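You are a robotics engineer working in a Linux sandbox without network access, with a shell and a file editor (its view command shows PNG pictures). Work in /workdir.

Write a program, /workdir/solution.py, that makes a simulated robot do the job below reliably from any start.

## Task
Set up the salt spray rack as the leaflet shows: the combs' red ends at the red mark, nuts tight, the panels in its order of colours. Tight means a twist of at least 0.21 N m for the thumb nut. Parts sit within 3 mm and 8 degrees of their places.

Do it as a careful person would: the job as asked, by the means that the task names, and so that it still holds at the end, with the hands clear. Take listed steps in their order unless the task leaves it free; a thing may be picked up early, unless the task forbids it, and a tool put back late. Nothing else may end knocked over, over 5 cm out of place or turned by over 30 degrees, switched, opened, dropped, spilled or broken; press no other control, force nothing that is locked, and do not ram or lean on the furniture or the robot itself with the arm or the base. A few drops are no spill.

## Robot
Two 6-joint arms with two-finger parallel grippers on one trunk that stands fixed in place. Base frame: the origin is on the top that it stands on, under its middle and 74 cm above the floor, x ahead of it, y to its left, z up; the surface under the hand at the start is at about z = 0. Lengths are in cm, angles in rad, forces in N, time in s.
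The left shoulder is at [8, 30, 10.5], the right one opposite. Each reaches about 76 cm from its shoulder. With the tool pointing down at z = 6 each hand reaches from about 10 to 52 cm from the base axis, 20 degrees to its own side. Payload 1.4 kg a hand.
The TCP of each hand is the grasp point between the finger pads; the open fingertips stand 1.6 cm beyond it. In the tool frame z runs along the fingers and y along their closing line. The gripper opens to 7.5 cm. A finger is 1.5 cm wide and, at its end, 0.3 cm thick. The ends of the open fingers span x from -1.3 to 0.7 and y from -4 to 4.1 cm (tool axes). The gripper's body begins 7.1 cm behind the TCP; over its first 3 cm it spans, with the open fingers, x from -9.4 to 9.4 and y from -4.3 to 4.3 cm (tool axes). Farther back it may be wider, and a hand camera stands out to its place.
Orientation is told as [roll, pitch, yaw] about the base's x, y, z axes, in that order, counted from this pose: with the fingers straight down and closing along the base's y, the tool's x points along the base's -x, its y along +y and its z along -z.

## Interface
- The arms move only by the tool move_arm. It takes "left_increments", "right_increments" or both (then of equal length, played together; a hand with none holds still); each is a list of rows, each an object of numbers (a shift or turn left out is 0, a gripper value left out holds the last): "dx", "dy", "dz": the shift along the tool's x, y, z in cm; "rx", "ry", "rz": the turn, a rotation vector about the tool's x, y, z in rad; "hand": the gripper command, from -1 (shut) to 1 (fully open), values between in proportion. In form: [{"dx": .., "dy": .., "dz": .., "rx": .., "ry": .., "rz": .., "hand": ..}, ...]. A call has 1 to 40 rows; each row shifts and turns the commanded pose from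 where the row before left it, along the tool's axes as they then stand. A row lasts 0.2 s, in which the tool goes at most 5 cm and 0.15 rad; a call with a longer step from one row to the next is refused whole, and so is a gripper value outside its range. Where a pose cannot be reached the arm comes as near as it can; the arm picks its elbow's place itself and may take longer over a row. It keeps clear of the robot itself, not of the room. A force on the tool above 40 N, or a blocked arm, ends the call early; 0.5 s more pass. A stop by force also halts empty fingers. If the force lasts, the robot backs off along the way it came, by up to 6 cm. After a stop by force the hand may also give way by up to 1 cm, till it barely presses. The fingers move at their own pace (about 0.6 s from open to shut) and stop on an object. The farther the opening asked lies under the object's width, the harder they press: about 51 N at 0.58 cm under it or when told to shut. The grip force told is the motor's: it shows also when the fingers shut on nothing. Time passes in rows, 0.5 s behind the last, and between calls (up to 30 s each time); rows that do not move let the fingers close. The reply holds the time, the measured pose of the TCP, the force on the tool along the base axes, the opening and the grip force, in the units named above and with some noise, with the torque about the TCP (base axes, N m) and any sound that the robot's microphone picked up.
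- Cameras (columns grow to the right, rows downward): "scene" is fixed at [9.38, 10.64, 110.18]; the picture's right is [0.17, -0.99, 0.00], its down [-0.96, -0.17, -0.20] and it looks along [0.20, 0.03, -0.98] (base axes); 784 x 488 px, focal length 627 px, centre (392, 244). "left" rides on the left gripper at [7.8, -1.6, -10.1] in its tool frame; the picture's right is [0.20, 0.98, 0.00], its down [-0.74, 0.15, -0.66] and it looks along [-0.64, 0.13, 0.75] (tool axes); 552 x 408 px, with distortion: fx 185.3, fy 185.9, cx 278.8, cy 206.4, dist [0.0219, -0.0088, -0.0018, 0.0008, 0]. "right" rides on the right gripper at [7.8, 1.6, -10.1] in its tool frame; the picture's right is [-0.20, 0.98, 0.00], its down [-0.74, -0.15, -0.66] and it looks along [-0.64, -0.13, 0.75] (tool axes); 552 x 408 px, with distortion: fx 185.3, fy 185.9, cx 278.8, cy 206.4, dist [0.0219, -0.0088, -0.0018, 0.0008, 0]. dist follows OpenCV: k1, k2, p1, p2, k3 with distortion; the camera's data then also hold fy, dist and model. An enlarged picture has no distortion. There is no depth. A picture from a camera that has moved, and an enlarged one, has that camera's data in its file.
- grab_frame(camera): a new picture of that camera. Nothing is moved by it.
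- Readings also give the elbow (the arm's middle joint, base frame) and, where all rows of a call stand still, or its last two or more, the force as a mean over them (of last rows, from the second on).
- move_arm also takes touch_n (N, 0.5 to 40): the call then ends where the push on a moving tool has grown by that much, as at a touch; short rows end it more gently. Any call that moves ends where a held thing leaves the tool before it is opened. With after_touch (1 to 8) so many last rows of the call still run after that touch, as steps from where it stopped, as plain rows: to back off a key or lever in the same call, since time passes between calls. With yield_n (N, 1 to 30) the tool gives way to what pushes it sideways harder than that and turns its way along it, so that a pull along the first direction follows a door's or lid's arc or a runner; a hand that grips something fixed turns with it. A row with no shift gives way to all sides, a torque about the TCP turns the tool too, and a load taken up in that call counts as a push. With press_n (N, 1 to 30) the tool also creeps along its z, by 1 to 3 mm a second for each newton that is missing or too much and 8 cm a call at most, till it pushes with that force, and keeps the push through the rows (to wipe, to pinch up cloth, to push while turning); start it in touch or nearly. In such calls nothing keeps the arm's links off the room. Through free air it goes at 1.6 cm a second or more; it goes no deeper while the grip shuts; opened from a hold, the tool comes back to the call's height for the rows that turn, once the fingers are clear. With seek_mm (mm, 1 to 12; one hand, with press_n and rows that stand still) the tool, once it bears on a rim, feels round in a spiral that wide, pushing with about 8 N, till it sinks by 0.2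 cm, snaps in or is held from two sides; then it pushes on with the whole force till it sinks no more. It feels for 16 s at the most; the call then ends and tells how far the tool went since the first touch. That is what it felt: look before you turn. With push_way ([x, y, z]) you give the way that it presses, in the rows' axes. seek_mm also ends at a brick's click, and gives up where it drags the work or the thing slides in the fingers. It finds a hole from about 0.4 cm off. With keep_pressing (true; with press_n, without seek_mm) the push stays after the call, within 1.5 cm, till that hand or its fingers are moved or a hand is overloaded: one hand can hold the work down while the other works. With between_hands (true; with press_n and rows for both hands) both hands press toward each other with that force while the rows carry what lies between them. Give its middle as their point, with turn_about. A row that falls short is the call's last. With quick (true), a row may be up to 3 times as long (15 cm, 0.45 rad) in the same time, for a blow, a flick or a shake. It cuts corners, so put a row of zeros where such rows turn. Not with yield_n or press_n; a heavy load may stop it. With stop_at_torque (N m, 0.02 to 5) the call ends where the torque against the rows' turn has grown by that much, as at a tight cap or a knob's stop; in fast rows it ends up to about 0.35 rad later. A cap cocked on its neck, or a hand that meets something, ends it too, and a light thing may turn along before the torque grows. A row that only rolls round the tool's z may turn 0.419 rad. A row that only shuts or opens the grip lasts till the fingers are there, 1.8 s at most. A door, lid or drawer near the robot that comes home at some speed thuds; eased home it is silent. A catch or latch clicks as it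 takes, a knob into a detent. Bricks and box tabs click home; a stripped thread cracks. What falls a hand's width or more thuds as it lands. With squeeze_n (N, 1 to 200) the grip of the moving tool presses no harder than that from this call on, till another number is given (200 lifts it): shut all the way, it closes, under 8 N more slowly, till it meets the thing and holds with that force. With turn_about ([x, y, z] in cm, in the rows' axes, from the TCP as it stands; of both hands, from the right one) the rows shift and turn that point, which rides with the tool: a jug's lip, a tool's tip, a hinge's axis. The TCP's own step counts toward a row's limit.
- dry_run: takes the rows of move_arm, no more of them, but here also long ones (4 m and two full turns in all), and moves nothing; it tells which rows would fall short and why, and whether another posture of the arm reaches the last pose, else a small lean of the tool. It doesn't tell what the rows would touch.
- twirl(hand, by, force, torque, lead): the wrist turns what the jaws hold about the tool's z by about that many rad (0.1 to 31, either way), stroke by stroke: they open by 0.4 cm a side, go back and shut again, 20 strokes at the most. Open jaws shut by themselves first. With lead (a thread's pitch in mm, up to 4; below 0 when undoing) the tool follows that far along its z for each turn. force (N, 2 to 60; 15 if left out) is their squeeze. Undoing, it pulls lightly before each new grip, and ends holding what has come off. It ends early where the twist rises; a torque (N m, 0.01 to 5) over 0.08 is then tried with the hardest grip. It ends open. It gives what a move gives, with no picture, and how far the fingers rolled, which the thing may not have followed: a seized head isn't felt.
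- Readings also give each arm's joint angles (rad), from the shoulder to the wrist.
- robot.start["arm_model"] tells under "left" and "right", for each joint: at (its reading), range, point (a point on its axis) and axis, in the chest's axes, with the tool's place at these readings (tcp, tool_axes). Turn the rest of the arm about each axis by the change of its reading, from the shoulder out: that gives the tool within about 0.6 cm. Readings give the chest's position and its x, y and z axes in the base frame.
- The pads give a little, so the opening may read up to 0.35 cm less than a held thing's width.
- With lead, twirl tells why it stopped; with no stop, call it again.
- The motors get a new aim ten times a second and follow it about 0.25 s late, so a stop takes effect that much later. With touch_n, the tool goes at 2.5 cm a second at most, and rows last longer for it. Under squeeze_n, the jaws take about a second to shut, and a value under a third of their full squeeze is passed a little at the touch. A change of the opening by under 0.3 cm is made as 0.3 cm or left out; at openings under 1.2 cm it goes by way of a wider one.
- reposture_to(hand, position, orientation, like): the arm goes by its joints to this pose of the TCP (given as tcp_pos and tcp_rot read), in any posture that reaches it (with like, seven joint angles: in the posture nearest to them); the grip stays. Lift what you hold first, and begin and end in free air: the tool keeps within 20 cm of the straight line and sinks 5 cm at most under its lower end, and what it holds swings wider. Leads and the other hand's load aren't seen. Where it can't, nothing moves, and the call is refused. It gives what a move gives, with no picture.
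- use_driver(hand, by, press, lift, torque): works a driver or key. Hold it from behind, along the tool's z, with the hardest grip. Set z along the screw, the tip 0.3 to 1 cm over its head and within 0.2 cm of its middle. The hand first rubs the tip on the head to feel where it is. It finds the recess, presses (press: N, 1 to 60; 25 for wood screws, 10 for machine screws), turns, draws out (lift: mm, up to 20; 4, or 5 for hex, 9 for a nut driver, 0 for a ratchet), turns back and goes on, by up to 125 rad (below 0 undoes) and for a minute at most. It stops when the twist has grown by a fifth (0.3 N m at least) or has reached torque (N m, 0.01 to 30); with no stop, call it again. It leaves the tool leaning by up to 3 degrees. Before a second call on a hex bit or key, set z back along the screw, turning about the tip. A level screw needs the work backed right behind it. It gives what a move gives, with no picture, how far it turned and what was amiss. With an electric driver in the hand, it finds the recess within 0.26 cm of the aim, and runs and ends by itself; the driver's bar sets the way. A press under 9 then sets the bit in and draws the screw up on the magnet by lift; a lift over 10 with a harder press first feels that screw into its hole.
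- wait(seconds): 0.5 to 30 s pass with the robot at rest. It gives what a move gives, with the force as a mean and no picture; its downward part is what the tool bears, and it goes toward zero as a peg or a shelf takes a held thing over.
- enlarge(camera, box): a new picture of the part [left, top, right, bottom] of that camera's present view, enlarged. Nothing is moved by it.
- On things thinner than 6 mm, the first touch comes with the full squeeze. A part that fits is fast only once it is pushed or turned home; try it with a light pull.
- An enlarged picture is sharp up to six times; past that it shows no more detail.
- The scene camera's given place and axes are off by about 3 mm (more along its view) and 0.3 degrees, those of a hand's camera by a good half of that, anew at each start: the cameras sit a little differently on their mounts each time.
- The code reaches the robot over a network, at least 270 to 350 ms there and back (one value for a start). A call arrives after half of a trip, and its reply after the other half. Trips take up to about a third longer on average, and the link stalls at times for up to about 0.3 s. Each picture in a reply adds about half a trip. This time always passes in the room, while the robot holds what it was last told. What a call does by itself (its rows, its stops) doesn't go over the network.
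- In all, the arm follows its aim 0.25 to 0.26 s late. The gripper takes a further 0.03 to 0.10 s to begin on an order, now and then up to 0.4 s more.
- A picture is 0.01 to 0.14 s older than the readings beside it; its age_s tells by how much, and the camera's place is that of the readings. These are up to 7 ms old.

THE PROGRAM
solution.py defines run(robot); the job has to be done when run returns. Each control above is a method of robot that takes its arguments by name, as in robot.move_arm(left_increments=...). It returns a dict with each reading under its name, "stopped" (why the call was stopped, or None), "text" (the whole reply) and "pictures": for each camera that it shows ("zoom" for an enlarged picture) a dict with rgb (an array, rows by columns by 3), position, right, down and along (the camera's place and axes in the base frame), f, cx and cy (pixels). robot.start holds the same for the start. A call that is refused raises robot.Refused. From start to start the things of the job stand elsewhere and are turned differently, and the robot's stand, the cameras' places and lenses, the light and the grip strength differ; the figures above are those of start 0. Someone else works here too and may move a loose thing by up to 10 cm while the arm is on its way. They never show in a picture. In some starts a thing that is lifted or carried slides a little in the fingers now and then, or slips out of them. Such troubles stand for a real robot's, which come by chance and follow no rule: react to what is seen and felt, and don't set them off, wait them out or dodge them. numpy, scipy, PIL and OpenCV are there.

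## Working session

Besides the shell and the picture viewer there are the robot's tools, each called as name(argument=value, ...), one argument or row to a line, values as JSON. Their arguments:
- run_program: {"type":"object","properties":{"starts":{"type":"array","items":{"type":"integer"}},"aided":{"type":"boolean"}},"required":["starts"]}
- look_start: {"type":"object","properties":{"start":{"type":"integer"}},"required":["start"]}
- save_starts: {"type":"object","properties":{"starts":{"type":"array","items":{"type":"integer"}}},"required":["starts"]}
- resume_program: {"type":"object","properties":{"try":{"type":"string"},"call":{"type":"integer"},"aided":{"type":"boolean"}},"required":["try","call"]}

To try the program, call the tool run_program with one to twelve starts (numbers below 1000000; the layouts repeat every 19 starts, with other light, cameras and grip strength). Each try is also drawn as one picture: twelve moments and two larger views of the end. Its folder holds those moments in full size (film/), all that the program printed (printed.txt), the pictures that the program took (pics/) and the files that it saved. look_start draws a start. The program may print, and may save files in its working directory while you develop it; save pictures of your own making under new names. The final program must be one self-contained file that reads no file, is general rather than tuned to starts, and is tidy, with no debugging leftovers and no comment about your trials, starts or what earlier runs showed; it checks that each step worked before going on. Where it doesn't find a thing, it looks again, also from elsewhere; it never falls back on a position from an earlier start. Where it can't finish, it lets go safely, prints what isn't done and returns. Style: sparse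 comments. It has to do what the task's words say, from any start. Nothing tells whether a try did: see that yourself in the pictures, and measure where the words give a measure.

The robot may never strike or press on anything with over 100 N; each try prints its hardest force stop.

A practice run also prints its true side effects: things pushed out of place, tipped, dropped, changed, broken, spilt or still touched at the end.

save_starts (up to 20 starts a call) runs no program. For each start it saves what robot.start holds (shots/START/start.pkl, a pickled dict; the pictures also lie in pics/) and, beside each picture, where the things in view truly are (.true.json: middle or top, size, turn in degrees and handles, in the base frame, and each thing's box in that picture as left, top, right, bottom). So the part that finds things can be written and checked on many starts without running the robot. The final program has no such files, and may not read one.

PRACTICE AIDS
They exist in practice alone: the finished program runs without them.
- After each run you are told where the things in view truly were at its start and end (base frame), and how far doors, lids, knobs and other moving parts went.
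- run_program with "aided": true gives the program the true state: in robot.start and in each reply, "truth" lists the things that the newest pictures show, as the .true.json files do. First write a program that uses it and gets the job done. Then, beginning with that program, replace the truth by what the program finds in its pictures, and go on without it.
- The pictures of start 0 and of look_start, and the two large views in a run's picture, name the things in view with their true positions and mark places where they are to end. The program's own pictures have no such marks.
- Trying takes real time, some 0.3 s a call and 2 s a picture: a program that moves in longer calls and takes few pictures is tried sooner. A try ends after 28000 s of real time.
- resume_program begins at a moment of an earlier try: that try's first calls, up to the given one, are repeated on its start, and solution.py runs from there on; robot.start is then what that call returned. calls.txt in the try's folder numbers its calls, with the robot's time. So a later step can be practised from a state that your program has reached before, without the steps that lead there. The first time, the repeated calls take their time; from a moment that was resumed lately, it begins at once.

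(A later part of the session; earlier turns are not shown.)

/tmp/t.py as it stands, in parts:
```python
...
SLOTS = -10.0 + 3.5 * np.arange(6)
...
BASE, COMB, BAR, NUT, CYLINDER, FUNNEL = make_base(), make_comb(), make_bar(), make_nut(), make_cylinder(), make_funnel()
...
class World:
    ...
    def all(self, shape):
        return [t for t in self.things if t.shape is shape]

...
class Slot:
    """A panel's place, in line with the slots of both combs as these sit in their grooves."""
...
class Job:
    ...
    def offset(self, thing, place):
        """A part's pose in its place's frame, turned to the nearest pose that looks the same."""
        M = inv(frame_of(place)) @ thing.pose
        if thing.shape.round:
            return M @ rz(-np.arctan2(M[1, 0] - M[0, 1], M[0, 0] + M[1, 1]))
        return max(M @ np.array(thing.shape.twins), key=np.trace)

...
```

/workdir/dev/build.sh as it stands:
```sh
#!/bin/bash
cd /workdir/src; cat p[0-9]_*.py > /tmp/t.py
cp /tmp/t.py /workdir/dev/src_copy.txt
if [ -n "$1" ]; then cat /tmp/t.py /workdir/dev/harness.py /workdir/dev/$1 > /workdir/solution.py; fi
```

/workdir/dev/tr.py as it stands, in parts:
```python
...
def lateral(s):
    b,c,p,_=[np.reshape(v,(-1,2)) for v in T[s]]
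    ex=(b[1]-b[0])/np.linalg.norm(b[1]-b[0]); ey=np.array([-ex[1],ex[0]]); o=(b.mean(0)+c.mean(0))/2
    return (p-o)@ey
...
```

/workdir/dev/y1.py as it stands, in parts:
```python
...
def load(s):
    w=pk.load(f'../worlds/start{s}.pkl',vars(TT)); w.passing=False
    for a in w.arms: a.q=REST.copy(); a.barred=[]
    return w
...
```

```bash
cd /workdir; cat src/p4_world.py
```

```text
# ---------------------------------------------------------------- what is known

LEEWAYS = (1, 3, 8)


class Thing:
    """Something with an uncertain pose, kept relative to the table, an arm or another thing."""

    def __init__(self, shape, slot, parent=None, local=None):
        self.shape, self.slot, self.parent, self.local = shape, slot, parent, local
        self.colour, self.misses, self.sightings, self.last, self.home = None, 0, 0, None, (None, None)
        self.cast, self.tints = np.zeros(2), np.zeros((6, 4))

    def __str__(self):
        return f"{self.colour} panel" if self.colour else self.shape.name

    @property
    def pose(self):
        if self.local is None:
            raise Trouble(f"the {self} is lost")
        if isinstance(self.parent, Arm):
            return self.parent.true_tool() @ self.local
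        return self.parent.pose @ self.local if self.parent else self.local

    @property
    def known(self):
        return self.local is not None and (not isinstance(self.parent, Thing) or self.parent.known)


class World:
    """A Kalman filter over the arms' reading errors, the cameras' places and the things' poses."""
    PLAY = np.array([0.22, 0.2, 0.2, 0.25, 0.25, 0.25]) * DEG
    IN_SLOT = spread([0.03, 0.1, 0.02], [0.2, 2, 0.5])

    def __init__(self, robot):
        self.robot = robot
        self.arms = [Arm(robot, "left"), Arm(robot, "right")]
        slots = (np.arange(6) + 6 * i for i in itertools.count())
        for arm in self.arms:
            arm.slot = np.concatenate([next(slots) for _ in range(4)])
        shapes = (LEAFLET, BASE, BLOCK, FUNNEL, CYLINDER, COMB, NUT, BAR, STAND, PANEL)
        self.things = [Thing(s, next(slots)) for s in shapes for _ in range(s.count)]
        self.leaflet, self.base, self.block = self.things[:3]
        self.cameras = {name: Thing(None, next(slots)) for name in ("scene", "left", "right")}
        self.P = np.zeros((next(slots)[0],) * 2)
        self.table = [-30.0, 42.0]
        self.surveyed = self.passing = False
        self.cells = grid(np.arange(0, 60, 4.0), np.arange(-88, 90, 4.0), [1.0])
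        self.interest = np.ones(len(self.cells))
        for panel, x in zip(self.all(PANEL), BLOCK_SLOTS):
            self.put(panel, self.block, shift(x, 0, 0.6), self.IN_SLOT)
        for name, arm in (("scene", None), ("left", self.arms[0]), ("right", self.arms[1])):
            camera = self.cameras[name]
            camera.name, camera.lens = name, Lens(robot.start["pictures"][name])
            if arm:
                camera.mount = inv(arm.tool(arm.q)) @ camera.lens.given
                self.put(camera, arm, camera.mount, spread(0.18, 0.2))
                offsets, sags = np.array([0.7, 0.7, 0.9, 3, 3, 3]) * DEG, np.array([0, 0.6, 0.6, 0.6, 0.6, 0]) * DEG
                self.P[arm.slot, arm.slot] = np.r_[offsets, sags, self.PLAY, [1.5] * 3, [0.35 * DEG] * 3] ** 2
                self.update(self.locate(arm)[1][:3], np.zeros(3), 0.5 ** 2 * np.eye(3))
                arm.camera = camera
            else:
                self.put(camera, None, camera.lens.given, spread([0.3, 0.3, 0.7], 0.3))

    def all(self, shape):
        return [t for t in self.things if t.shape is shape]

    def known(self):
        return [t for t in self.things if t.known]

    def children(self, parent):
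        return [t for t in self.things if t.parent is parent and t.local is not None]

    def other(self, arm):
        return self.arms[arm is self.arms[0]]

    def put(self, thing, parent, local, C):
        thing.parent, thing.local, thing.misses = parent, local, 0
        self.P[thing.slot] = self.P[:, thing.slot] = 0
        self.loosen(thing, C)

    def loosen(self, thing, C):
        self.P[np.ix_(thing.slot, thing.slot)] += C

    def locate(self, node):
        """A pose, and how it depends on the filter's state."""
        H = np.zeros((6, len(self.P)))
        if node is None:
            return np.eye(4), H
        if isinstance(node, Arm):
            T, J = node.true_tool(), node.jacobian(node.true_angles(node.q))
            H[:, node.slot] = np.hstack([J, J * node.loads(node.q), J, adjoint(inv(T) @ shift(*node.root))])
            return T, H
        T, H = self.locate(node.parent)
        H = adjoint(inv(node.local)) @ H
        H[:, node.slot] += np.eye(6)
        return T @ node.local, H

    def relative(self, thing, to):
        (A, Ha), (B, Hb) = self.locate(to), self.locate(thing)
        M = inv(A) @ B
        return M, Hb - adjoint(inv(M)) @ Ha

    def attach(self, thing, parent):
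        self.age()
        thing.local, H = self.relative(thing, parent)
        thing.parent = parent
        self.P[thing.slot] = H @ self.P
        self.P[:, thing.slot] = self.P @ H.T

    def age(self):
        """Play in the joints is forgotten as they move."""
        for arm in self.arms:
            keep, slot = np.exp(-arm.travel / 0.8), arm.slot[12:18]
            arm.errors[12:18] *= keep
            self.P[slot] *= keep[:, None]
            self.P[:, slot] *= keep
            self.P[slot, slot] += (1 - keep ** 2) * self.PLAY ** 2 + np.minimum(0.4 * arm.travel, 0.1 * DEG) ** 2
            arm.travel[:] = 0

    def surprise(self, H, z, R):
        return z @ np.linalg.solve(H @ self.P @ H.T + R, z)

    def update(self, H, z, R):
        K = np.linalg.solve(H @ self.P @ H.T + R, H @ self.P).T
        self.P = self.P - K @ H @ self.P
        self.P = (self.P + self.P.T) / 2
        change = K @ z
        for arm in self.arms:
            arm.errors = arm.errors + change[arm.slot]
        for thing in self.things + list(self.cameras.values()):
            if thing.local is not None:
                thing.local = thing.local @ twist(change[thing.slot])

    def snapshot(self):
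        nodes = self.things + list(self.cameras.values())
        return self.P.copy(), [a.errors.copy() for a in self.arms], [(t, t.parent, t.local) for t in nodes]

    def restore(self, snapshot):
        self.P = snapshot[0].copy()
        for arm, errors in zip(self.arms, snapshot[1]):
            arm.errors = errors.copy()
        for thing, parent, local in snapshot[2]:
            thing.parent, thing.local = parent, local

    @staticmethod
    def on_table(shape, pose, shifts, yaw):
        """The spread of something that can only slide and turn on the table."""
        A = adjoint(inv(pose) @ shift(*pose[:3, 3]))
        C = A @ spread([shifts, shifts, shape.lift], [0.1, 0.1, yaw]) @ A.T
        if shape.round:
            C[5], C[:, 5], C[5, 5] = 0, 0, 1e-6
        return C

    def slack(self, thing, leeway=1.0):
        """How far a thing may be from where it was left without being sought anew."""
        if thing.parent is None:
            extent = norm(np.ptp(np.vstack(thing.shape.corners), axis=0))
            return leeway ** 2 * self.on_table(thing.shape, thing.pose, 0.25, 40 / extent ** 1.2)
        if isinstance(thing.parent, Arm):
            A = adjoint(inv(thing.local) @ shift(z=0.8))
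            rock = leeway if thing.shape is FUNNEL else 0.4 * min(leeway, 1)  # the pads keep the other parts square
            return A @ spread([0.2 * leeway, 0.04 * min(leeway, 1), 0.2 * leeway], [rock, 3 * leeway, rock]) @ A.T
        return leeway ** 2 * spread(0.1, 0.8)

    def balls(self, arm, q):
        B = arm_balls(arm.side, arm.width)
        F = arm.true_frames(q)[B[:, 4].astype(int)]
        return np.c_[apply(F, B[:, None, :3])[:, 0], B[:, 3:]]

    def cover(self, camera, but=(), pose=None):
        back = inv(camera.pose if pose is None else pose)
        shapes = [(t.shape, back @ t.pose, 0.08) for t in self.known() if t not in but]
        balls = [np.c_[np.linspace((0, 0, 3), (-24, 0, 60), 16), np.full(16, 4.5)]]
        for arm in self.arms:
            balls.append(np.c_[np.linspace(arm.root - 7 * UP, arm.root + 2 * UP, 3), np.full(3, 5.0)])
            B = self.balls(arm, arm.q)
            if camera.parent is arm:
                tool = inv(camera.local)
                shapes += [(FINGER, tool @ k @ shift(y=arm.width / 2), 0.18) for k in (np.eye(4), MIRROR)]
                shapes.append((PALM, tool, 0.3))
                B = B[B[:, 4] < 2] if pose is None else B[:0]
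            balls.append(B[:, :4] + [0, 0, 0, 0.3])
        balls = np.vstack(balls)
        return Cover(shapes, np.c_[apply(back, balls[:, :3]), balls[:, 3]])

    # ------------------------------------------------------------ looking

    def shoot(self, camera, around=None):
        """A picture, enlarged around some points if they are given."""
        if around is None:
            data = self.robot.grab_frame(camera=camera.name)["pictures"][camera.name]
        else:
            wide = camera.lens
            U = np.clip(wide.pixels(apply(inv(camera.pose), around)), 0, wide.size)
            size = wide.size * np.clip((np.ptp(U, axis=0) / wide.size).max(), 0.22, 1)
            corner = np.clip((U.min(0) + U.max(0) - size) / 2, 0, wide.size - size)
            frame = np.r_[corner, corner + size].astype(int).tolist()
            data = self.robot.enlarge(camera=camera.name, box=frame)["pictures"]["zoom"]
        picture = Picture(data, camera)
        if camera.parent:
            camera.parent.note(camera.parent.q, picture.given @ inv(camera.mount))
        self.age()
        return picture

    def observe(self, picture, thing, leeways=(1,), least=0.5):
        """Refines a thing's pose. True if it is there, False if it is not, None if the picture cannot tell."""
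        M, H = self.relative(thing, picture.eye)
        if not picture.may_show(apply(M, thing.shape.spots[:, :3])):
            return None
        C, cover = 2 * H @ self.P @ H.T + spread(0.03, 0.1), self.cover(picture.eye, [thing])
        fit = Fit(picture, thing.shape, M, C, cover)
        enough, granted = 0.7 * fit.points, 0
        for leeway in leeways:
            if fit.points >= 25 and fit.quality < 0.8:
                wider = max((Fit(picture, thing.shape, M, C + self.slack(thing, leeway), cover, coarse)
                             for coarse in ((0, 4) if picture.focal[0] > 300 else (0,))), key=lambda f: f.quality * (f.points >= enough))
                if wider.points >= enough and wider.quality > max(fit.quality + 0.12, 0.62):
                    fit, granted = wider, leeway
        self.loosen(thing, self.slack(thing, granted))
        if fit.points < 25:
            return None
        if fit.quality < least:
            in_view = picture.distortion is not None or picture.shows(picture.pixels(apply(M, thing.shape.spots[:, :3]))).mean() > 0.5
            return False if in_view and fit.points > 0.4 * fit.contour.whole and fit.contrast < 0.35 else None
        A = adjoint(shift(*fit.contour.X.mean(0)))
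        R = fit.noise + A @ spread(0.012 + 0.001 * np.median(fit.contour.Y[:, 2]), 0.1) @ A.T
        if self.surprise(H, fit.shifted, R) > 22:
            if fit.quality < 0.62:
                return None
            self.loosen(thing, self.slack(thing, 0.3))
            R = R * max(1, self.surprise(H, fit.shifted, R) / 16)
        self.update(H, fit.shifted, R)
        thing.misses, thing.sightings = 0, thing.sightings + 1
        for patch, total in zip(thing.shape.patches, thing.tints):
            total += picture.tint(apply(fit.M, patch), cover)
        return True

    def bearings(self, picture):
        """Roughly fixes a hand camera's pose by everything known in its picture."""
        camera, H = self.locate(picture.eye)
        C = H @ self.P @ H.T
        if np.trace(C[3:, 3:]) < (1.0 * DEG) ** 2:
            return
        parts = [(t, Contour(picture, t.shape, inv(camera) @ t.pose, self.cover(picture.eye, [t]))) for t in self.known()]
        parts = [(c.Y, c.U, c.N, c.colour) for _, c in parts if len(c.X)]
        if parts:
            Y, U, N, colour = map(np.concatenate, zip(*parts))
            J = pixel_jacobian(picture, np.eye(4), Y)
            d = align(picture, U, N, colour, J, 1.5 * C + spread(0.2, 0.2))
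            J = (J * N[..., None]).sum(1)[colour > 0]
            self.update(H, -d, inv(J.T @ J / max(len(J), 50) + 0.01 * inv(C)) + spread(0.3, 0.3))

    def review(self, picture, things=None, handled=None):
        """Observes known things; those that are not where they were are sought nearby, or forgotten."""
        before = self.snapshot()
        self.bearings(picture)
        seen = {t: self.observe(picture, t, LEEWAYS if t is handled else (1,)) for t in things or self.things if t.known}
        missed = [t for t, there in seen.items() if there is False and t.parent is None]
        if len(missed) > max(2, list(seen.values()).count(True)):
            self.restore(before)
            return {}
        for thing in missed:
            pose, misses = thing.local, thing.misses
            thing.last, thing.local = pose, None
            if not self.search(picture, thing, within=14):
                thing.local, thing.misses = pose, misses
                self.doubt(thing)
        return seen

    def doubt(self, thing):
        thing.misses += 1
        if thing.misses > 1:
            self.forget(thing)

    def forget(self, thing):
        thing.last, thing.parent, thing.local = thing.pose, None, None
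        self.interest += 0.05 + 8 * np.exp(-(norm(self.cells[:, :2] - thing.last[:2, 3], axis=1) / 10) ** 2)

    def over_table(self, X):
        return (X[:, 0] > -9) & (X[:, 0] < 64) & (X[:, 1] > self.table[0] - 2) & (X[:, 1] < self.table[1] + 2)

    def measure_table(self, picture):
        X = grid(np.arange(0, 50, 2.0), np.arange(-110, 110, 2.0), [0])
        Y = apply(inv(picture.eye.pose), X)
        U = picture.pixels(Y)
        bare = (Y[:, 2] > 0.6 * norm(Y, axis=1)) & picture.shows(U) & (picture.sample(picture.maps, SOLID, U) < 0.3)
        ys = X[:110, 1][bare.reshape(-1, 110).sum(0) > 5]
        self.table = [min([self.table[0], *ys]), max([self.table[1], *ys])]

    def overlaps(self, shape, pose):
        X = apply(pose, shape.spots[shape.spots[:, 4] > 0, :3])
        others = [(FIXTURES, X)] + [(t.shape, apply(inv(t.pose), X)) for t in self.known()]
        return any(np.mean((Y @ S[:, :3].T + S[:, 3]).max(1) < 0.15) > 0.2 for other, Y in others for S in other.solids)

    def search(self, picture, thing, within=None):
        """Seeks a thing whose place is not known, anywhere or within a distance of its last place."""
        def allowed(X):
            return self.over_table(X) & (within is None or norm(X[:, :2] - thing.last[:2, 3], axis=1) < within + extent)

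        panels = self.children(thing) if thing is self.block else []
        slots = [BLOCK_SLOTS[self.all(PANEL).index(p)] for p in panels]
        shape = make_block(slots) if panels else thing.shape
        body, extent = shape.spots[shape.spots[:, 4] > 0, :3], norm(shape.spots[:, :2], axis=1).max()
        camera, H = self.locate(picture.eye)
        cover, fits = self.cover(picture.eye), []
        for usual, rest in zip([True] + [False] * 3, shape.rests):
            found = [c for c in candidates(picture, camera, shape, rest, cover, allowed) if allowed(apply(c[1], body)).all()]
            for score, pose in found[:4 if usual else 3]:
                A = adjoint(inv(pose) @ camera) @ H
                C = self.on_table(shape, pose, 0.7, 1.5 * shape.pitch / DEG) + A @ self.P @ A.T + spread(0.03, 0.1)
                fit = Fit(picture, shape, inv(camera) @ pose, C, cover)
                quality, contrast = (0.42, 0.15) if panels else (0.62 if usual and within is None else 0.72, 0.3)
                if (fit.points > 30 and fit.quality > quality and fit.contrast > contrast
                        and fit.points > 0.45 * fit.contour.whole and not self.overlaps(shape, camera @ fit.M)):
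                    fits.append((fit.quality + 0.3 * fit.contrast + 0.2 * score + 0.1 * usual, pose, fit))
        for _, pose, fit in sorted(fits, key=lambda f: -f[0])[:2]:
            before = self.snapshot()
            self.put(thing, None, pose, self.on_table(shape, pose, 3.0, 20))
            self.update(self.relative(thing, picture.eye)[1], fit.shifted, 2 * fit.noise + spread(0.1, 0.3))
            if len(panels) == len(BLOCK_SLOTS) and thing.last is not None and thing.last[:2, 0] @ pose[:2, 0] < 0:
                self.put(thing, None, thing.local @ rz(np.pi), self.on_table(shape, thing.local @ rz(np.pi), 0.3, 1))
            for panel, x in zip(panels, slots):
                self.put(panel, thing, shift(x, 0, 0.6), self.IN_SLOT)
                panel.tints[:] = 0
            seen = [self.observe(picture, panel) for panel in panels]
            if seen.count(True) >= min(len(panels), 4) and False not in seen:
                thing.sightings = 1
                return True
            self.restore(before)
        return False

    def search_home(self, picture, thing):
        """Seeks a lost part in the slot or seat where it last stood."""
        (parent, local), before = thing.home, self.snapshot()
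        if not isinstance(parent, Thing) or not parent.known or any(
                t.shape is thing.shape and norm((t.local - local)[:3, 3]) < 1 for t in self.children(parent)):
            return False
        self.put(thing, parent, local, spread(0.1, 1.5))
        if self.observe(picture, thing, least=0.72):
            return True
        self.restore(before)
        return False

    def search_all(self, picture):
        failed = set()
        for thing in self.things:
            if thing.local is None and not self.search_home(picture, thing):
                if thing.shape not in failed and not self.search(picture, thing):
                    failed.add(thing.shape)
        Y = apply(inv(picture.eye.pose), self.cells)
        clear = (Y[:, 2] > 2) & picture.shows(picture.pixels(Y), 20)
        clear[clear] = ~self.cover(picture.eye).hides(Y[clear])
        self.interest[clear] *= 1 - 0.8 * ramp(picture.focal[0] / norm(Y[clear], axis=1), 2, 8)
```

```bash
cd /workdir; cat src/p2_shapes.py; cat dev/tr.py dev/y10.py
```

```text
# ---------------------------------------------------------------- shapes

LIGHTER, DARKER, PLAIN, SOLID, WHITE, DARK, RED, BLUE, YELLOW, ORANGE, PAINT = range(-2, 9)
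PLATE = 1.4
GROOVES = (-1.5, -5.9)
STUD_X, STUD_Y, STUD_TOP = 13.8, -3.7, 4.9
RING_X, RING_Y = 7.5, 5.1
LEAN = 20 * DEG
SLOTS = -10.0 + 3.5 * np.arange(6)
BLOCK_SLOTS = -10.0 + 4.0 * np.arange(6)
PAGE = shift(z=0.3) @ rx(60 * DEG)


def box(x0, x1, y0, y1, z0, z1):
    return np.array(list(itertools.product((x0, x1), (y0, y1), (z0, z1))), float)


def rectangle(x0, x1, y0, y1, z):
    return np.array([(x0, y0, z), (x1, y0, z), (x1, y1, z), (x0, y1, z)], float)


def circle(r, z, centre=(0, 0), n=32):
    t = np.arange(n) * 2 * np.pi / n
    r = r * (1 + 3.3 / n ** 2)
    return np.c_[centre[0] + r * np.cos(t), centre[1] + r * np.sin(t), np.full(n, z)]


def lathe(profile, centre=(0, 0), n=32):
    return np.vstack([circle(r, z, centre, n) for r, z in profile])


def grid(xs, ys, zs):
    return np.array(list(itertools.product(xs, ys, zs)), float)


class Shape:
    """Convex solids for contact and occlusion, edges for fitting, coloured spots for finding."""

    def __init__(self, name, count=1):
        self.name, self.count = name, count
        self.solids, self.corners = [], []
        self.edges, self.spots, self.balls = np.zeros((0, 17)), np.zeros((0, 5)), np.zeros((0, 4))
        self.round, self.lift, self.patches = False, 0.015, []
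        self.rests = [np.eye(4)]
        self.twins = [np.eye(4)]

    @property
    def feet(self):
        corners = np.vstack(self.corners)
        return corners[corners[:, 2] < corners[:, 2].min() + 0.01]

    def edge(self, a, b, n1, n2, crease, colour, inward):
        self.edges = np.vstack([self.edges, np.r_[a, b, n1, n2, crease, colour, inward]])

    def solid(self, V, colour=None, crease=0.9, above=-9.0):
        hull = ConvexHull(V)
        self.solids.append(np.unique(hull.equations.round(4), axis=0))
        self.corners.append(V[hull.vertices])
        for f, neighbours in enumerate(hull.neighbors if colour is not None else []):
            for k, g in enumerate(neighbours):
                n1, n2 = hull.equations[[f, g], :3]
                a, b = V[np.delete(hull.simplices[f], k)]
                if g > f and n1 @ n2 < 0.9999 and max(a[2], b[2]) > above:
                    self.edge(a, b, n1, n2, n1 @ n2 < crease, colour, -n1 - n2)

    def outline(self, P, colour=PLAIN, normal=UP):
        for a, b in zip(P, np.roll(P, -1, 0)):
            self.edge(a, b, normal, np.zeros(3), 1, colour, P.mean(0) - (a + b) / 2)

    def spot(self, P, colour, weight):
        self.spots = np.vstack([self.spots, np.c_[P, np.full(len(P), colour), np.full(len(P), weight / len(P))]])

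    def ball(self, P, radius):
        self.balls = np.vstack([self.balls, np.c_[P, np.full(len(P), radius)]])


def make_base():
    s = Shape("base")
    s.solid(np.vstack([box(-16.2, 16.2, -8.5, 8.5, 0.22, PLATE - 0.22), box(-15.98, 15.98, -8.28, 8.28, 0, PLATE)]),
            SOLID, crease=-1)
    s.outline(rectangle(-15.3, -11.7, 1.5, 3.1, PLATE), RED)
    for y in GROOVES:
        s.outline(rectangle(-15.14, 15.14, y - 0.74, y + 0.74, PLATE + 0.5))
        s.solid(box(-15.35, 15.35, y - 0.955, y + 0.955, PLATE, PLATE + 0.5), PLAIN)
    for k in (-1, 1):
        for r, inside in ((2.28, DARKER), (2.63, LIGHTER)):
            s.outline(circle(r, PLATE + 0.53, (k * RING_X, RING_Y)), inside)
        s.solid(lathe([(2.6, PLATE), (2.6, PLATE + 0.25)], (k * RING_X, RING_Y), 12))
        s.solid(lathe([(0.39, PLATE), (0.39, STUD_TOP - 0.12), (0.29, STUD_TOP)], (k * STUD_X, STUD_Y), 16), WHITE,
                crease=-1, above=PLATE + 0.1)
    s.anchor, s.colour, s.pitch = np.array([-13.5, 2.3, PLATE]), RED, 4 * DEG
    s.spot(grid(np.linspace(-15, 15, 8), np.linspace(-7.5, 7.5, 4), [PLATE]), SOLID, 0.7)
    s.spot(grid((-14.5, -13.5, -12.5), [2.3], [PLATE]), RED, 0.3)
    s.spot(np.vstack([grid(np.linspace(-15, 15, 6), (-10, 10), [0.5]), grid((-17.7, 17.7), (-6, 0, 6), [0.5])]),
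           SOLID, -0.6)
    return s


def make_comb():
    s = Shape("comb", 2)
    profile = [(-15, 0), (-15, 1), (-11.6, 1), (-11.6, 3.2)]
    for x in SLOTS:
        mouth, throat = x + 2.4 * np.tan(LEAN), x + 2.0 * np.tan(LEAN)
        profile += [(mouth - 0.35, 3.2), (throat - 0.15, 2.8), (x - 0.15, 0.8), (x + 0.15, 0.8), (throat + 0.15, 2.8),
                    (mouth + 0.35, 3.2)]
    P = np.array([(x, 0, z) for x, z in profile + [(11.6, 3.2), (11.6, 1), (15, 1), (15, 0)]], float)
    across = np.array([0, 0.6, 0])
    normals = np.cross(unit(np.roll(P, -1, 0) - P), [0, 1, 0])
    for a, b, n, before in zip(P, np.roll(P, -1, 0), normals, np.roll(normals, 1, 0)):
        in_slot = max(abs(a[0]), abs(b[0])) < 11 and min(a[2], b[2]) < 3
        colour = RED if max(a[0], b[0]) < -9.4 and min(a[2], b[2]) > 0.9 else WHITE if min(a[2], b[2]) > 0.9 else PLAIN
        for k in (-1, 1):
            s.edge(a + k * across, b + k * across, n, k * unit(across), 1, PLAIN if in_slot else colour, -n - k * across)
        if abs(a[0]) > 11 or a[2] > 3:
            s.edge(a - across, a + across, n, before, 1, PLAIN, -n - before)
    s.solid(box(-15, 15, -0.6, 0.6, 0, 1))
    s.solid(box(-11.6, 11.6, -0.6, 0.6, 0, 3.2))
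    s.anchor, s.colour, s.pitch = np.array([-10.6, 0, 2.6]), RED, 1.5 * DEG
    s.spot(np.array([(-14, 0, 0.9), (-12.7, 0, 0.9), (-10.6, 0, 2.2), (-10.6, 0, 3.1)]), RED, 0.35)
    s.spot(np.vstack([grid(SLOTS + 2.6, [0], [3.2]), [(13.5, 0, 1)]]), WHITE, 0.35)
    s.spot(grid(np.linspace(-8, 14, 8), [0], [0.9]), SOLID, 0.3)
    s.spot(grid(np.linspace(-12, 12, 7), (-3.5, 3.5), [1.6]), WHITE, -0.4)
    s.spot(np.array([(-17, 0, 1), (-11, -3.5, 1.6), (-11, 3.5, 1.6), (-6, 0, 2)]), RED, -0.3)
    s.ball(grid(np.linspace(-14.5, 14.5, 30), [0], [0.55]), 0.6)
    s.ball(grid(np.linspace(-11, 11, 23), [0], [2.6]), 0.7)
    s.rests += [shift(z=0.6) @ rx(k * np.pi / 2) for k in (-1, 1)]
    return s


def make_bar():
    s = Shape("bar", 2)
    s.solid(box(-0.98, 0.98, -3.58, 3.58, -0.48, 0.48), BLUE)
    for k in (-1, 1):
        s.outline(circle(0.467, 0.5 * k, n=16), normal=k * UP)
    s.anchor, s.colour, s.pitch = np.zeros(3), BLUE, 10 * DEG
    s.spot(grid((-0.6, 0.6), (-3.1, -1.2, 1.2, 3.1), [0.2]), BLUE, 1)
    s.spot(np.vstack([grid((-2.2, 2.2), (-3, -1, 1, 3), [0]), grid([0], (-4.8, 4.8), [0])]), BLUE, -0.8)
    s.ball(grid((-0.5, 0.5), np.linspace(-3.1, 3.1, 8), [0]), 0.55)
    s.rests = [shift(z=0.5), shift(z=1.0) @ ry(np.pi / 2)]
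    s.twins = [np.eye(4), rx(np.pi), ry(np.pi), rz(np.pi)]
    return s


def make_nut():
    s = Shape("nut", 2)
    s.solid(lathe([(1.4, 0.6), (1.4, 1.6)]), YELLOW)
    s.solid(lathe([(0.9, 0), (0.9, 0.6)]), YELLOW)
    s.outline(circle(0.43, 1.6, n=16))
    s.outline(circle(0.43, 0, n=16), normal=-UP)
    s.anchor, s.colour, s.pitch, s.round = np.array([0, 0, 1.1]), YELLOW, 20 * DEG, True
    s.spot(lathe([(1.0, 0.9), (1.0, 1.4)], n=6), YELLOW, 1)
    s.spot(circle(2.8, 1.0, n=8), YELLOW, -0.9)
    s.ball(circle(0.85, 1.1, n=8), 0.6)
    s.ball(circle(0.5, 0.4, n=5), 0.42)
    s.rests += [shift(z=1.6) @ rx(np.pi), shift(z=1.4) @ rx(np.pi / 2)]
    return s


def make_cylinder():
    s = Shape("cylinder", 2)
    s.solid(lathe([(2.2, 0), (2.2, 0.6), (2.1, 0.7)]), BLUE, crease=-1)
    s.solid(lathe([(1.45, 0.7), (1.45, 10)]), SOLID, above=1)
    s.outline(circle(1.25, 10), DARKER)
    s.outline(circle(1.45, 0.71))
    s.anchor, s.colour, s.pitch, s.round = np.array([0, 0, 0.4]), BLUE, 10 * DEG, True
    s.spot(circle(1.8, 0.4, n=10), BLUE, 0.8)
    s.spot(grid([0], [0], np.linspace(3, 9.5, 5)), SOLID, 0.3)
    s.spot(circle(3.6, 0.4, n=10), BLUE, -0.7)
    s.ball(circle(1.75, 0.42, n=14), 0.5)
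    s.ball(grid([0], [0], np.linspace(1.6, 8.8, 7)), 1.6)
    s.rests += [shift(z=2.195) @ rx(np.pi / 2 + np.arctan(0.75 / 9.4))]
    return s


def make_funnel():
    s = Shape("funnel", 2)
    s.solid(lathe([(0.43, 3.0), (2.9, 7.0), (2.9, 7.8)]), ORANGE, crease=-1, above=3.1)
    s.solid(lathe([(0.35, 0), (0.43, 3.0)], n=16), ORANGE, crease=-1)
    s.outline(circle(2.9, 7.8), ORANGE)
    s.outline(circle(2.75, 7.8), DARKER)
    s.anchor, s.colour, s.pitch, s.round = np.array([0, 0, 6.3]), ORANGE, 10 * DEG, True
    s.spot(lathe([(2.5, 7.4), (1.5, 5.3)], n=8), ORANGE, 0.75)
    s.spot(grid([0], [0], (0.5, 1.5, 2.5, 3.5)), ORANGE, 0.25)
    s.spot(np.vstack([lathe([(4.2, 7.6), (3.4, 3.0)], n=8)]), ORANGE, -0.6)
    s.ball(circle(2.35, 7.3, n=14), 0.65)
    s.ball(np.array([(0, 0, 5.9)]), 1.9)
    s.ball(np.array([(0, 0, 4.3)]), 1.1)
    s.ball(grid([0], [0], np.linspace(0.4, 3, 5)), 0.45)
    s.rests += [shift(z=0.33) @ rx(np.pi / 2 - np.arctan(2.55 / 7)), shift(z=7.8) @ rx(np.pi)]
    s.lift = 0.4
    return s


def make_panel():
    s = Shape("panel", 6)
    s.solid(box(-0.1, 0.1, -3.5, 3.5, 0, 10), SOLID)
    s.anchor, s.colour, s.pitch = np.array([0, 0, 5.0]), SOLID, 8 * DEG
    s.spot(grid([0], (-3, -1, 1, 3), np.linspace(0.5, 9.5, 5)), SOLID, 1)
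    s.spot(np.vstack([grid([0], (-4.3, 4.3), (1, 4, 6, 9)), grid([0], (-2, 2), (-0.8, 10.8))]), SOLID, -0.8)
    s.ball(grid([0], np.linspace(-3.25, 3.25, 8), np.linspace(0.25, 9.75, 11)), 0.3)
    s.rests = [shift(z=0.1) @ ry(np.pi / 2)]
    s.twins = [np.eye(4), rz(np.pi)]
    s.patches = [grid([0], np.linspace(-3, 3, 9), np.linspace(3.5, 9.4, 9))]
    return s


def make_block(filled=()):
    s = Shape("block")
    s.solid(box(-11.5, 11.5, -2.5, 2.5, 0, 0.6), SOLID, above=0.1)
    for x in BLOCK_SLOTS:
        s.solid(box(x - 0.93, x + 0.93, -2.5, 2.5, 0, 2.6), PLAIN, above=1)
    s.anchor, s.colour, s.pitch = np.array([-10, 0, 2.0]), SOLID, 4 * DEG
    s.spot(grid(np.linspace(-11, 11, 8), (-1.8, 1.8), [0.8]), SOLID, 0.4 if filled else 1)
    s.spot(np.vstack([grid(BLOCK_SLOTS, (-5, 5), [0.5]), grid((-13.5, 13.5), (-2, 2), [0.5])]), SOLID, -0.3 if filled else -0.8)
    for x in filled:
        s.solid(box(x - 0.1, x + 0.1, -3.5, 3.5, 0.6, 10.6), SOLID)
        s.spot(grid([x], (-2.7, 0, 2.7), (6, 9.7)), PAINT, 0.5 / len(filled))
        s.spot(grid([x], (-2.7, 0, 2.7), (6, 9.7)), SOLID, 0.4 / len(filled))
        s.spot(grid([x], (-5, 5), [10]), SOLID, -0.25 / len(filled))
    if len(filled) == len(BLOCK_SLOTS):
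        s.anchor, s.colour = np.array([-10, 0, 8.0]), PAINT
    return s


def make_stand():
    s = Shape("stand")
    s.solid(box(-7, 7, -2.5, 2.5, 0, 0.8), SOLID)
    for x in (-4.5, 4.5):
        s.solid(lathe([(1.2, 0.8), (1.2, 4.8)], (x, 0), 20), PLAIN, above=1)
        s.outline(circle(0.92, 4.8, (x, 0), 20), DARK)
    s.anchor, s.colour, s.pitch = np.array([0, 0, 0.8]), SOLID, 8 * DEG
    s.spot(grid(np.linspace(-6.4, 6.4, 6), (-1.9, 1.9), [0.6]), SOLID, 0.75)
    s.spot(grid((-4.5, 4.5), [0], [4.8]), DARK, 0.25)
    s.spot(np.vstack([grid((-6, -2, 2, 6), (-3.9, 3.9), [0.4]), grid((-8.4, 8.4), (-1.5, 1.5), [0.4])]), SOLID, -0.8)
    return s


def make_leaflet():
    s = Shape("leaflet")
    facing = PAGE[:3, 2]
    s.solid(apply(PAGE, box(-21, 21, 0, 29.7, -0.5, -0.05)))
    s.solid(box(-21, 21, 0.6, 15, 0, 0.4))
    s.solid(np.vstack([apply(PAGE, box(-14, 14, 0, 29.7, -0.3, -0.05)), rectangle(-14, 14, 0.3, 15, 0)]))
    s.outline(apply(PAGE, rectangle(-21, 21, 0, 29.7, 0)), WHITE, facing)
    s.outline(apply(PAGE, rectangle(3.5, 16.5, 1.07, 7.82, 0)), DARK, facing)
    for u in (7.0, 13.0):
        s.outline(apply(PAGE, circle(1.13, 0, (u, 6.47), 16)), ORANGE, facing)
    s.anchor, s.colour, s.pitch = apply(PAGE, np.array([[7.0, 6.47, 0]]))[0], ORANGE, 3 * DEG
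    s.spot(apply(PAGE, grid((7, 13), [6.47], [0])), ORANGE, 0.4)
    s.spot(apply(PAGE, grid((4.3, 10, 15.7), (5, 7.2), [0])), DARK, 0.3)
    s.spot(apply(PAGE, grid((-17, -2, 1.7, 18.5), (2, 7), [0])), WHITE, 0.3)
    s.spot(apply(PAGE, grid((-23, 23), (2, 8), [0])), WHITE, -0.2)
    s.patches = [apply(PAGE, grid(u + np.linspace(-0.25, 0.35, 4), np.linspace(1.8, 4.15, 9), [0]))
                 for u in 6.7 + 1.41 * np.arange(6)]
    return s


def make_finger():
    """One finger, its pad in the plane y = 0; rows hold z, back x, front x and thickness."""
    s = Shape("finger")
    rows = [(1.65, -0.8, 0.7, 0.3), (0.7, -1.5, 0.75, 0.5), (-0.3, -2.3, 0.8, 0.75), (-1.5, -3.4, 0.9, 1.1),
            (-2.8, -4.5, 1.0, 1.6), (-4.3, -6.5, 1.1, 2.0), (-5.6, -10, 1.2, 2.4)]
    s.solid(np.vstack([box(x0, x1, 0, t, z, z) for z, x0, x1, t in rows]))
    for z, x0, x1, t in rows:
        r = t / 2
        xs = np.linspace(x0 + r, x1 - r, int((x1 - x0) / max(0.55, 1.5 * r)) + 1)
        s.ball(grid(xs, [r], [min(z, 1.65 - r)]), r)
    return s


def make_palm():
    s = Shape("palm")
    s.solid(box(-9.6, 1.2, -4.4, 4.4, -8.8, -5.8))
    s.solid(lathe([(3.0, -8.8), (3.0, -19)], (-4.4, 0), 12))
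    return s


BASE, COMB, BAR, NUT, CYLINDER, FUNNEL = make_base(), make_comb(), make_bar(), make_nut(), make_cylinder(), make_funnel()
PANEL, BLOCK, STAND, LEAFLET, FINGER, PALM = make_panel(), make_block(), make_stand(), make_leaflet(), make_finger(), make_palm()
MIRROR = np.diag([1.0, -1, 1, 1])
SEATS = {COMB: shift(0, GROOVES, PLATE), BAR: shift([-STUD_X, STUD_X], STUD_Y, PLATE + 1.5),
         NUT: shift([-STUD_X, STUD_X], STUD_Y, STUD_TOP - 0.8),
         CYLINDER: shift([-RING_X, RING_X], RING_Y, PLATE), FUNNEL: shift([-RING_X, RING_X], RING_Y, PLATE + 5.68)}


def line_of_balls(link, a, b, n, radius):
    return np.c_[np.linspace(a, b, n), np.full(n, radius), np.full(n, link)]


def arm_balls(side, opening):
    """Rows of x, y, z, radius and the number of the frame that carries the ball."""
    finger = np.c_[FINGER.balls + [0, opening / 2, 0, 0], np.full(len(FINGER.balls), 6)]
    palm = [line_of_balls(6, (-8.2, y, -7.4), (-0.2, y, -7.4), 4, 1.9) for y in (-3, 0, 3)]
    return np.vstack([finger, finger * [1, -1, 1, 1, 1], *palm,
                      line_of_balls(6, (-4.4, 0, -10.5), (-4.4, 0, -17), 3, 3.8),
                      line_of_balls(6, (0, -0.5 * side, -11.8), (6, -1.4 * side, -11.8), 3, 1.4),
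                      line_of_balls(6, (8.8, -1.7 * side, -11), (8.8, -1.7 * side, -11), 1, 2.5),
                      line_of_balls(4, (0, 0, 0), (0, 0, 7.4), 3, 4.8),
                      line_of_balls(2, (0, 0, 0), (3, 0, 6), 2, 5.0),
                      line_of_balls(2, (7, 0, 6), (21, 0, 6), 4, 4.3),
                      line_of_balls(1, (0, 0, 6), (0, 0, 22), 6, 4.0)])

# truth: bars a,b ; combs a,b ; panels silver red gold blue black green
import numpy as np
T={
30:([20.7,-5.7,25.4,-32.9],[20.9,-19.6,25.3,-18.9],[21.6,-11.2,22.4,-14.7,22.9,-18.1,23.4,-21.6,24.2,-25.0,24.6,-28.5],[33.0,-25.1,30.4,-10.4]),
33:([27.0,35.5,27.4,8.0],[29.4,21.9,25.0,21.8],[26.9,29.9,27.0,26.4,27.1,22.9,27.6,19.4,27.3,15.9,27.3,12.4],[36.1,14.3,35.8,29.4]),
37:([26.1,40.3,27.3,12.6],[28.9,26.6,24.5,26.4],[26.2,34.6,26.4,31.1,26.9,27.6,26.7,24.1,27.0,20.6,27.3,17.1],[35.7,19.4,35.2,34.2]),
38:([25.3,32.2,22.7,4.7],[26.2,18.3,21.9,18.7],[25.0,26.6,24.3,23.1,24.1,19.6,23.9,16.1,23.7,12.6,23.1,9.2],[33.5,25.1,32.1,10.2]),
39:([26.9,25.4,27.9,-2.1],[29.7,11.7,25.3,11.6],[27.1,19.8,27.3,16.3,27.5,12.8,27.5,9.3,27.7,5.8,27.7,2.3],[36.1,19.4,36.5,4.5]),
46:([25.8,-6.4,18.2,-33.0],[19.9,-19.1,24.1,-20.3],[24.2,-11.9,23.2,-15.2,22.2,-18.6,21.3,-22.0,20.3,-25.3,19.4,-28.7],[32.5,-14.9,28.4,-29.3]),
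48:([27.3,3.2,26.9,-24.4],[24.9,-10.6,29.3,-10.7],[27.2,-2.6,27.3,-6.1,27.2,-9.6,27.0,-13.1,27.0,-16.6,26.9,-20.1],[35.9,-3.3,35.8,-18.3]),
50:([24.9,44.6,23.7,17.0],[22.0,30.9,26.4,30.7],[24.5,38.9,24.4,35.4,24.3,31.9,24.1,28.4,24.0,24.9,23.9,21.4],[32.6,22.9,33.4,37.9]),
51:([27.9,-6.4,28.9,-33.9],[26.3,-20.2,30.7,-20.1],[28.3,-12.1,28.2,-15.6,28.3,-19.1,28.5,-22.6,28.6,-26.1,28.8,-29.6],[37.6,-27.3,37.1,-12.3])}
def lateral(s):
    b,c,p,_=[np.reshape(v,(-1,2)) for v in T[s]]
    ex=(b[1]-b[0])/np.linalg.norm(b[1]-b[0]); ey=np.array([-ex[1],ex[0]]); o=(b.mean(0)+c.mean(0))/2
    return (p-o)@ey
if __name__=='__main__':
    import re
    for s in T:
        L=open(f'../runs/044_start{s}/log.txt').read().split('\n'); print(s)
        cur=None; rec={}
        for i,l in enumerate(L):
            m=re.search(r'(line_up|leave) \w+ (\w+) panel',l)
            if m: cur=m[2]; rec.setdefault(cur,[]).append(m[1][:2]+('@'+l.split()[0] if m[1]=='line_up' else ''))
            if re.search(r'deliver\*|pick\*|inspect\*',l): cur=None
            m=re.search(r'= watch (\w+) \[\s*(\S+)\s+(\S+)\s+(\S+?)\s*\]',l)
            if m and cur: rec[cur].append(m[3]+('' if m[1]=='True' else '?'))
        for c,t in zip('silver red gold blue black green'.split(),lateral(s)): print('   %-6s true %5.2f '%(c,t),' '.join(rec.get(c,[])))
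from lk import *
import tr
for s in tr.T:
    run=f'044_start{s}'
    f=max(glob.glob(f'../runs/{run}/st/job*.pkl'),key=lambda f:int(f.split('job')[-1][:-4])); j=pk.load(f,vars(TT))
    e=np.array([j.offset(p,Slot(j.world,x))[1,3] for p,x in zip(j.order,SLOTS)]); t=tr.lateral(s)
    print(s,'true',t,'est-true',e-t)
```

```bash
cd /workdir/dev; export OMP_NUM_THREADS=1 OPENBLAS_NUM_THREADS=1; ./build.sh; cat lk.py; cat > y11.py <<'E'
from lk import *
import tr
for s in tr.T:
    run=f'044_start{s}'
    f=max(glob.glob(f'../runs/{run}/st/job*.pkl'),key=lambda f:int(f.split('job')[-1][:-4])); j=pk.load(f,vars(TT))
    e=np.array([j.offset(p,Slot(j.world,x))[1,3] for p,x in zip(j.order,SLOTS)]); t=tr.lateral(s)
    w=j.world
    print(s,'bias %.2f'%(e-t).mean(),'combs',np.array([j.offset(c,j.placed[c])[:3,3] for c in w.all(COMB)]).ravel(),'bars',np.array([j.offset(c,j.placed[c])[:3,3] for c in w.all(BAR)]).ravel(),'nuts',np.array([j.offset(c,j.placed[c])[:2,3] for c in w.all(NUT)]).ravel())
E
python y11.py; ls ../runs/044_start33; cat ../runs/044_start33/printed.txt | head -30
```

```text
from viz import *
import pk,json,os
def state(run,n):
    j=pk.load(f'../runs/{run}/st/look{n}.pkl',vars(TT)); j.world.P=j.world.P.astype(float); return j
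def data(run,n):
    L=sorted(glob.glob(f'../runs/{run}/pics/*.json')); base=int(open(f'../runs/{run}/calls.txt').readline().split()[0])
    looks=sorted(int(f.split('look')[-1][:-4]) for f in glob.glob(f'../runs/{run}/st/look*.pkl'))
    L=[f for f in L if not f.split('/')[-1].startswith('000')]; L.sort(key=lambda f:int(f.split('/')[-1].split('_')[0]))
    f=L[len(L)-len(looks)+looks.index(n)]; d=json.load(open(f)); d['rgb']=cv2.imread(f[:-4]+'png')[:,:,::-1].copy(); return d
def picture(run,n):
    j=state(run,n); w=j.world; d=data(run,n)
    eye=min(w.cameras.values(),key=lambda c:norm((c.lens.given if c.parent is None else c.parent.tool(c.parent.q)@c.mount)[:3,3]-d['position']))
    p=Picture(d,eye)
    if eye.parent: eye.parent.note(eye.parent.q,p.given@inv(eye.mount))
    w.age(); return j,p
if __name__=='__main__':
    ims=[]; run=sys.argv[1]
    for a in sys.argv[2:]:
        raw=a.endswith('r'); n=int(a.rstrip('rb')); j,p=picture(run,n)
        if not raw and not a.endswith('b'): j.world.review(p)
        im=overlay(j.world,p,552/p.size[0]) if not raw else cv2.resize(p.rgb,None,fx=552/p.size[0],fy=552/p.size[0]); cv2.putText(im,a,(4,16),0,0.6,(255,255,0),2); ims.append(im)
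    tile(ims,2)
30 bias -0.06 combs [-0.05 -0.04  0.03  0.    0.02  0.01] bars [ 0.02 -0.03  0.02 -0.01 -0.07  0.  ] nuts [ 0.04 -0.05 -0.04 -0.11]
33 bias -0.10 combs [-0.14 -0.14  0.1  -0.17 -0.14  0.12] bars [-0.06 -0.1  -0.    0.02 -0.02 -0.03] nuts [-0.1  -0.21 -0.05 -0.1 ]
37 bias -0.03 combs [-0.06 -0.07  0.08 -0.04 -0.    0.02] bars [ 0.05 -0.02  0.07 -0.03 -0.04  0.  ] nuts [ 0.01 -0.03  0.02 -0.17]
38 bias -0.09 combs [-0.06 -0.03  0.02 -0.06  0.03  0.03] bars [-0.02 -0.06  0.    0.05 -0.08  0.  ] nuts [-0.03 -0.02 -0.01 -0.05]
39 bias -0.03 combs [-0.01  0.03  0.07  0.    0.01  0.03] bars [ 0.05 -0.09  0.05  0.   -0.03 -0.01] nuts [-0.02 -0.01  0.02 -0.07]
46 bias -0.03 combs [-0.03 -0.08  0.12  0.04 -0.03  0.04] bars [-0.06  0.02  0.02 -0.03 -0.01  0.01] nuts [ 0.   -0.07  0.07 -0.04]
48 bias -0.12 combs [-0.02 -0.07  0.08 -0.02 -0.06  0.03] bars [-0.07 -0.07  0.01 -0.06 -0.1   0.02] nuts [-0.03 -0.08  0.03 -0.05]
50 bias -0.01 combs [ 0.   -0.02  0.04  0.05 -0.03  0.02] bars [ 0.04  0.02  0.02  0.03 -0.02  0.01] nuts [ 0.07 -0.1   0.07 -0.03]
51 bias -0.09 combs [ 0.07 -0.05  0.01  0.07 -0.01 -0.01] bars [ 0.01 -0.1  -0.    0.07 -0.1  -0.02] nuts [-0.02 -0.06  0.03 -0.03]
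calls.txt
film
film.png
log.txt
pics
printed.txt
solution.py
st
trying anew: the left arm was stopped: stopped in row 8 (left hand): the held thing left the tool; the commanded pose is now the measured one
the comb has left the hand
trying anew: the fingers do not get round the comb
trying anew: the fingers do not get round the bar
trying anew: the nut does not go into its place
trying anew: the cylinder does not go into its place
the green panel does not sit well
the blue panel does not sit well
the blue panel does not sit well
the red panel does not sit well
the silver panel does not sit well
the blue panel does not sit well
missing ['red panel', 'blue panel', 'silver panel'] 1812
```

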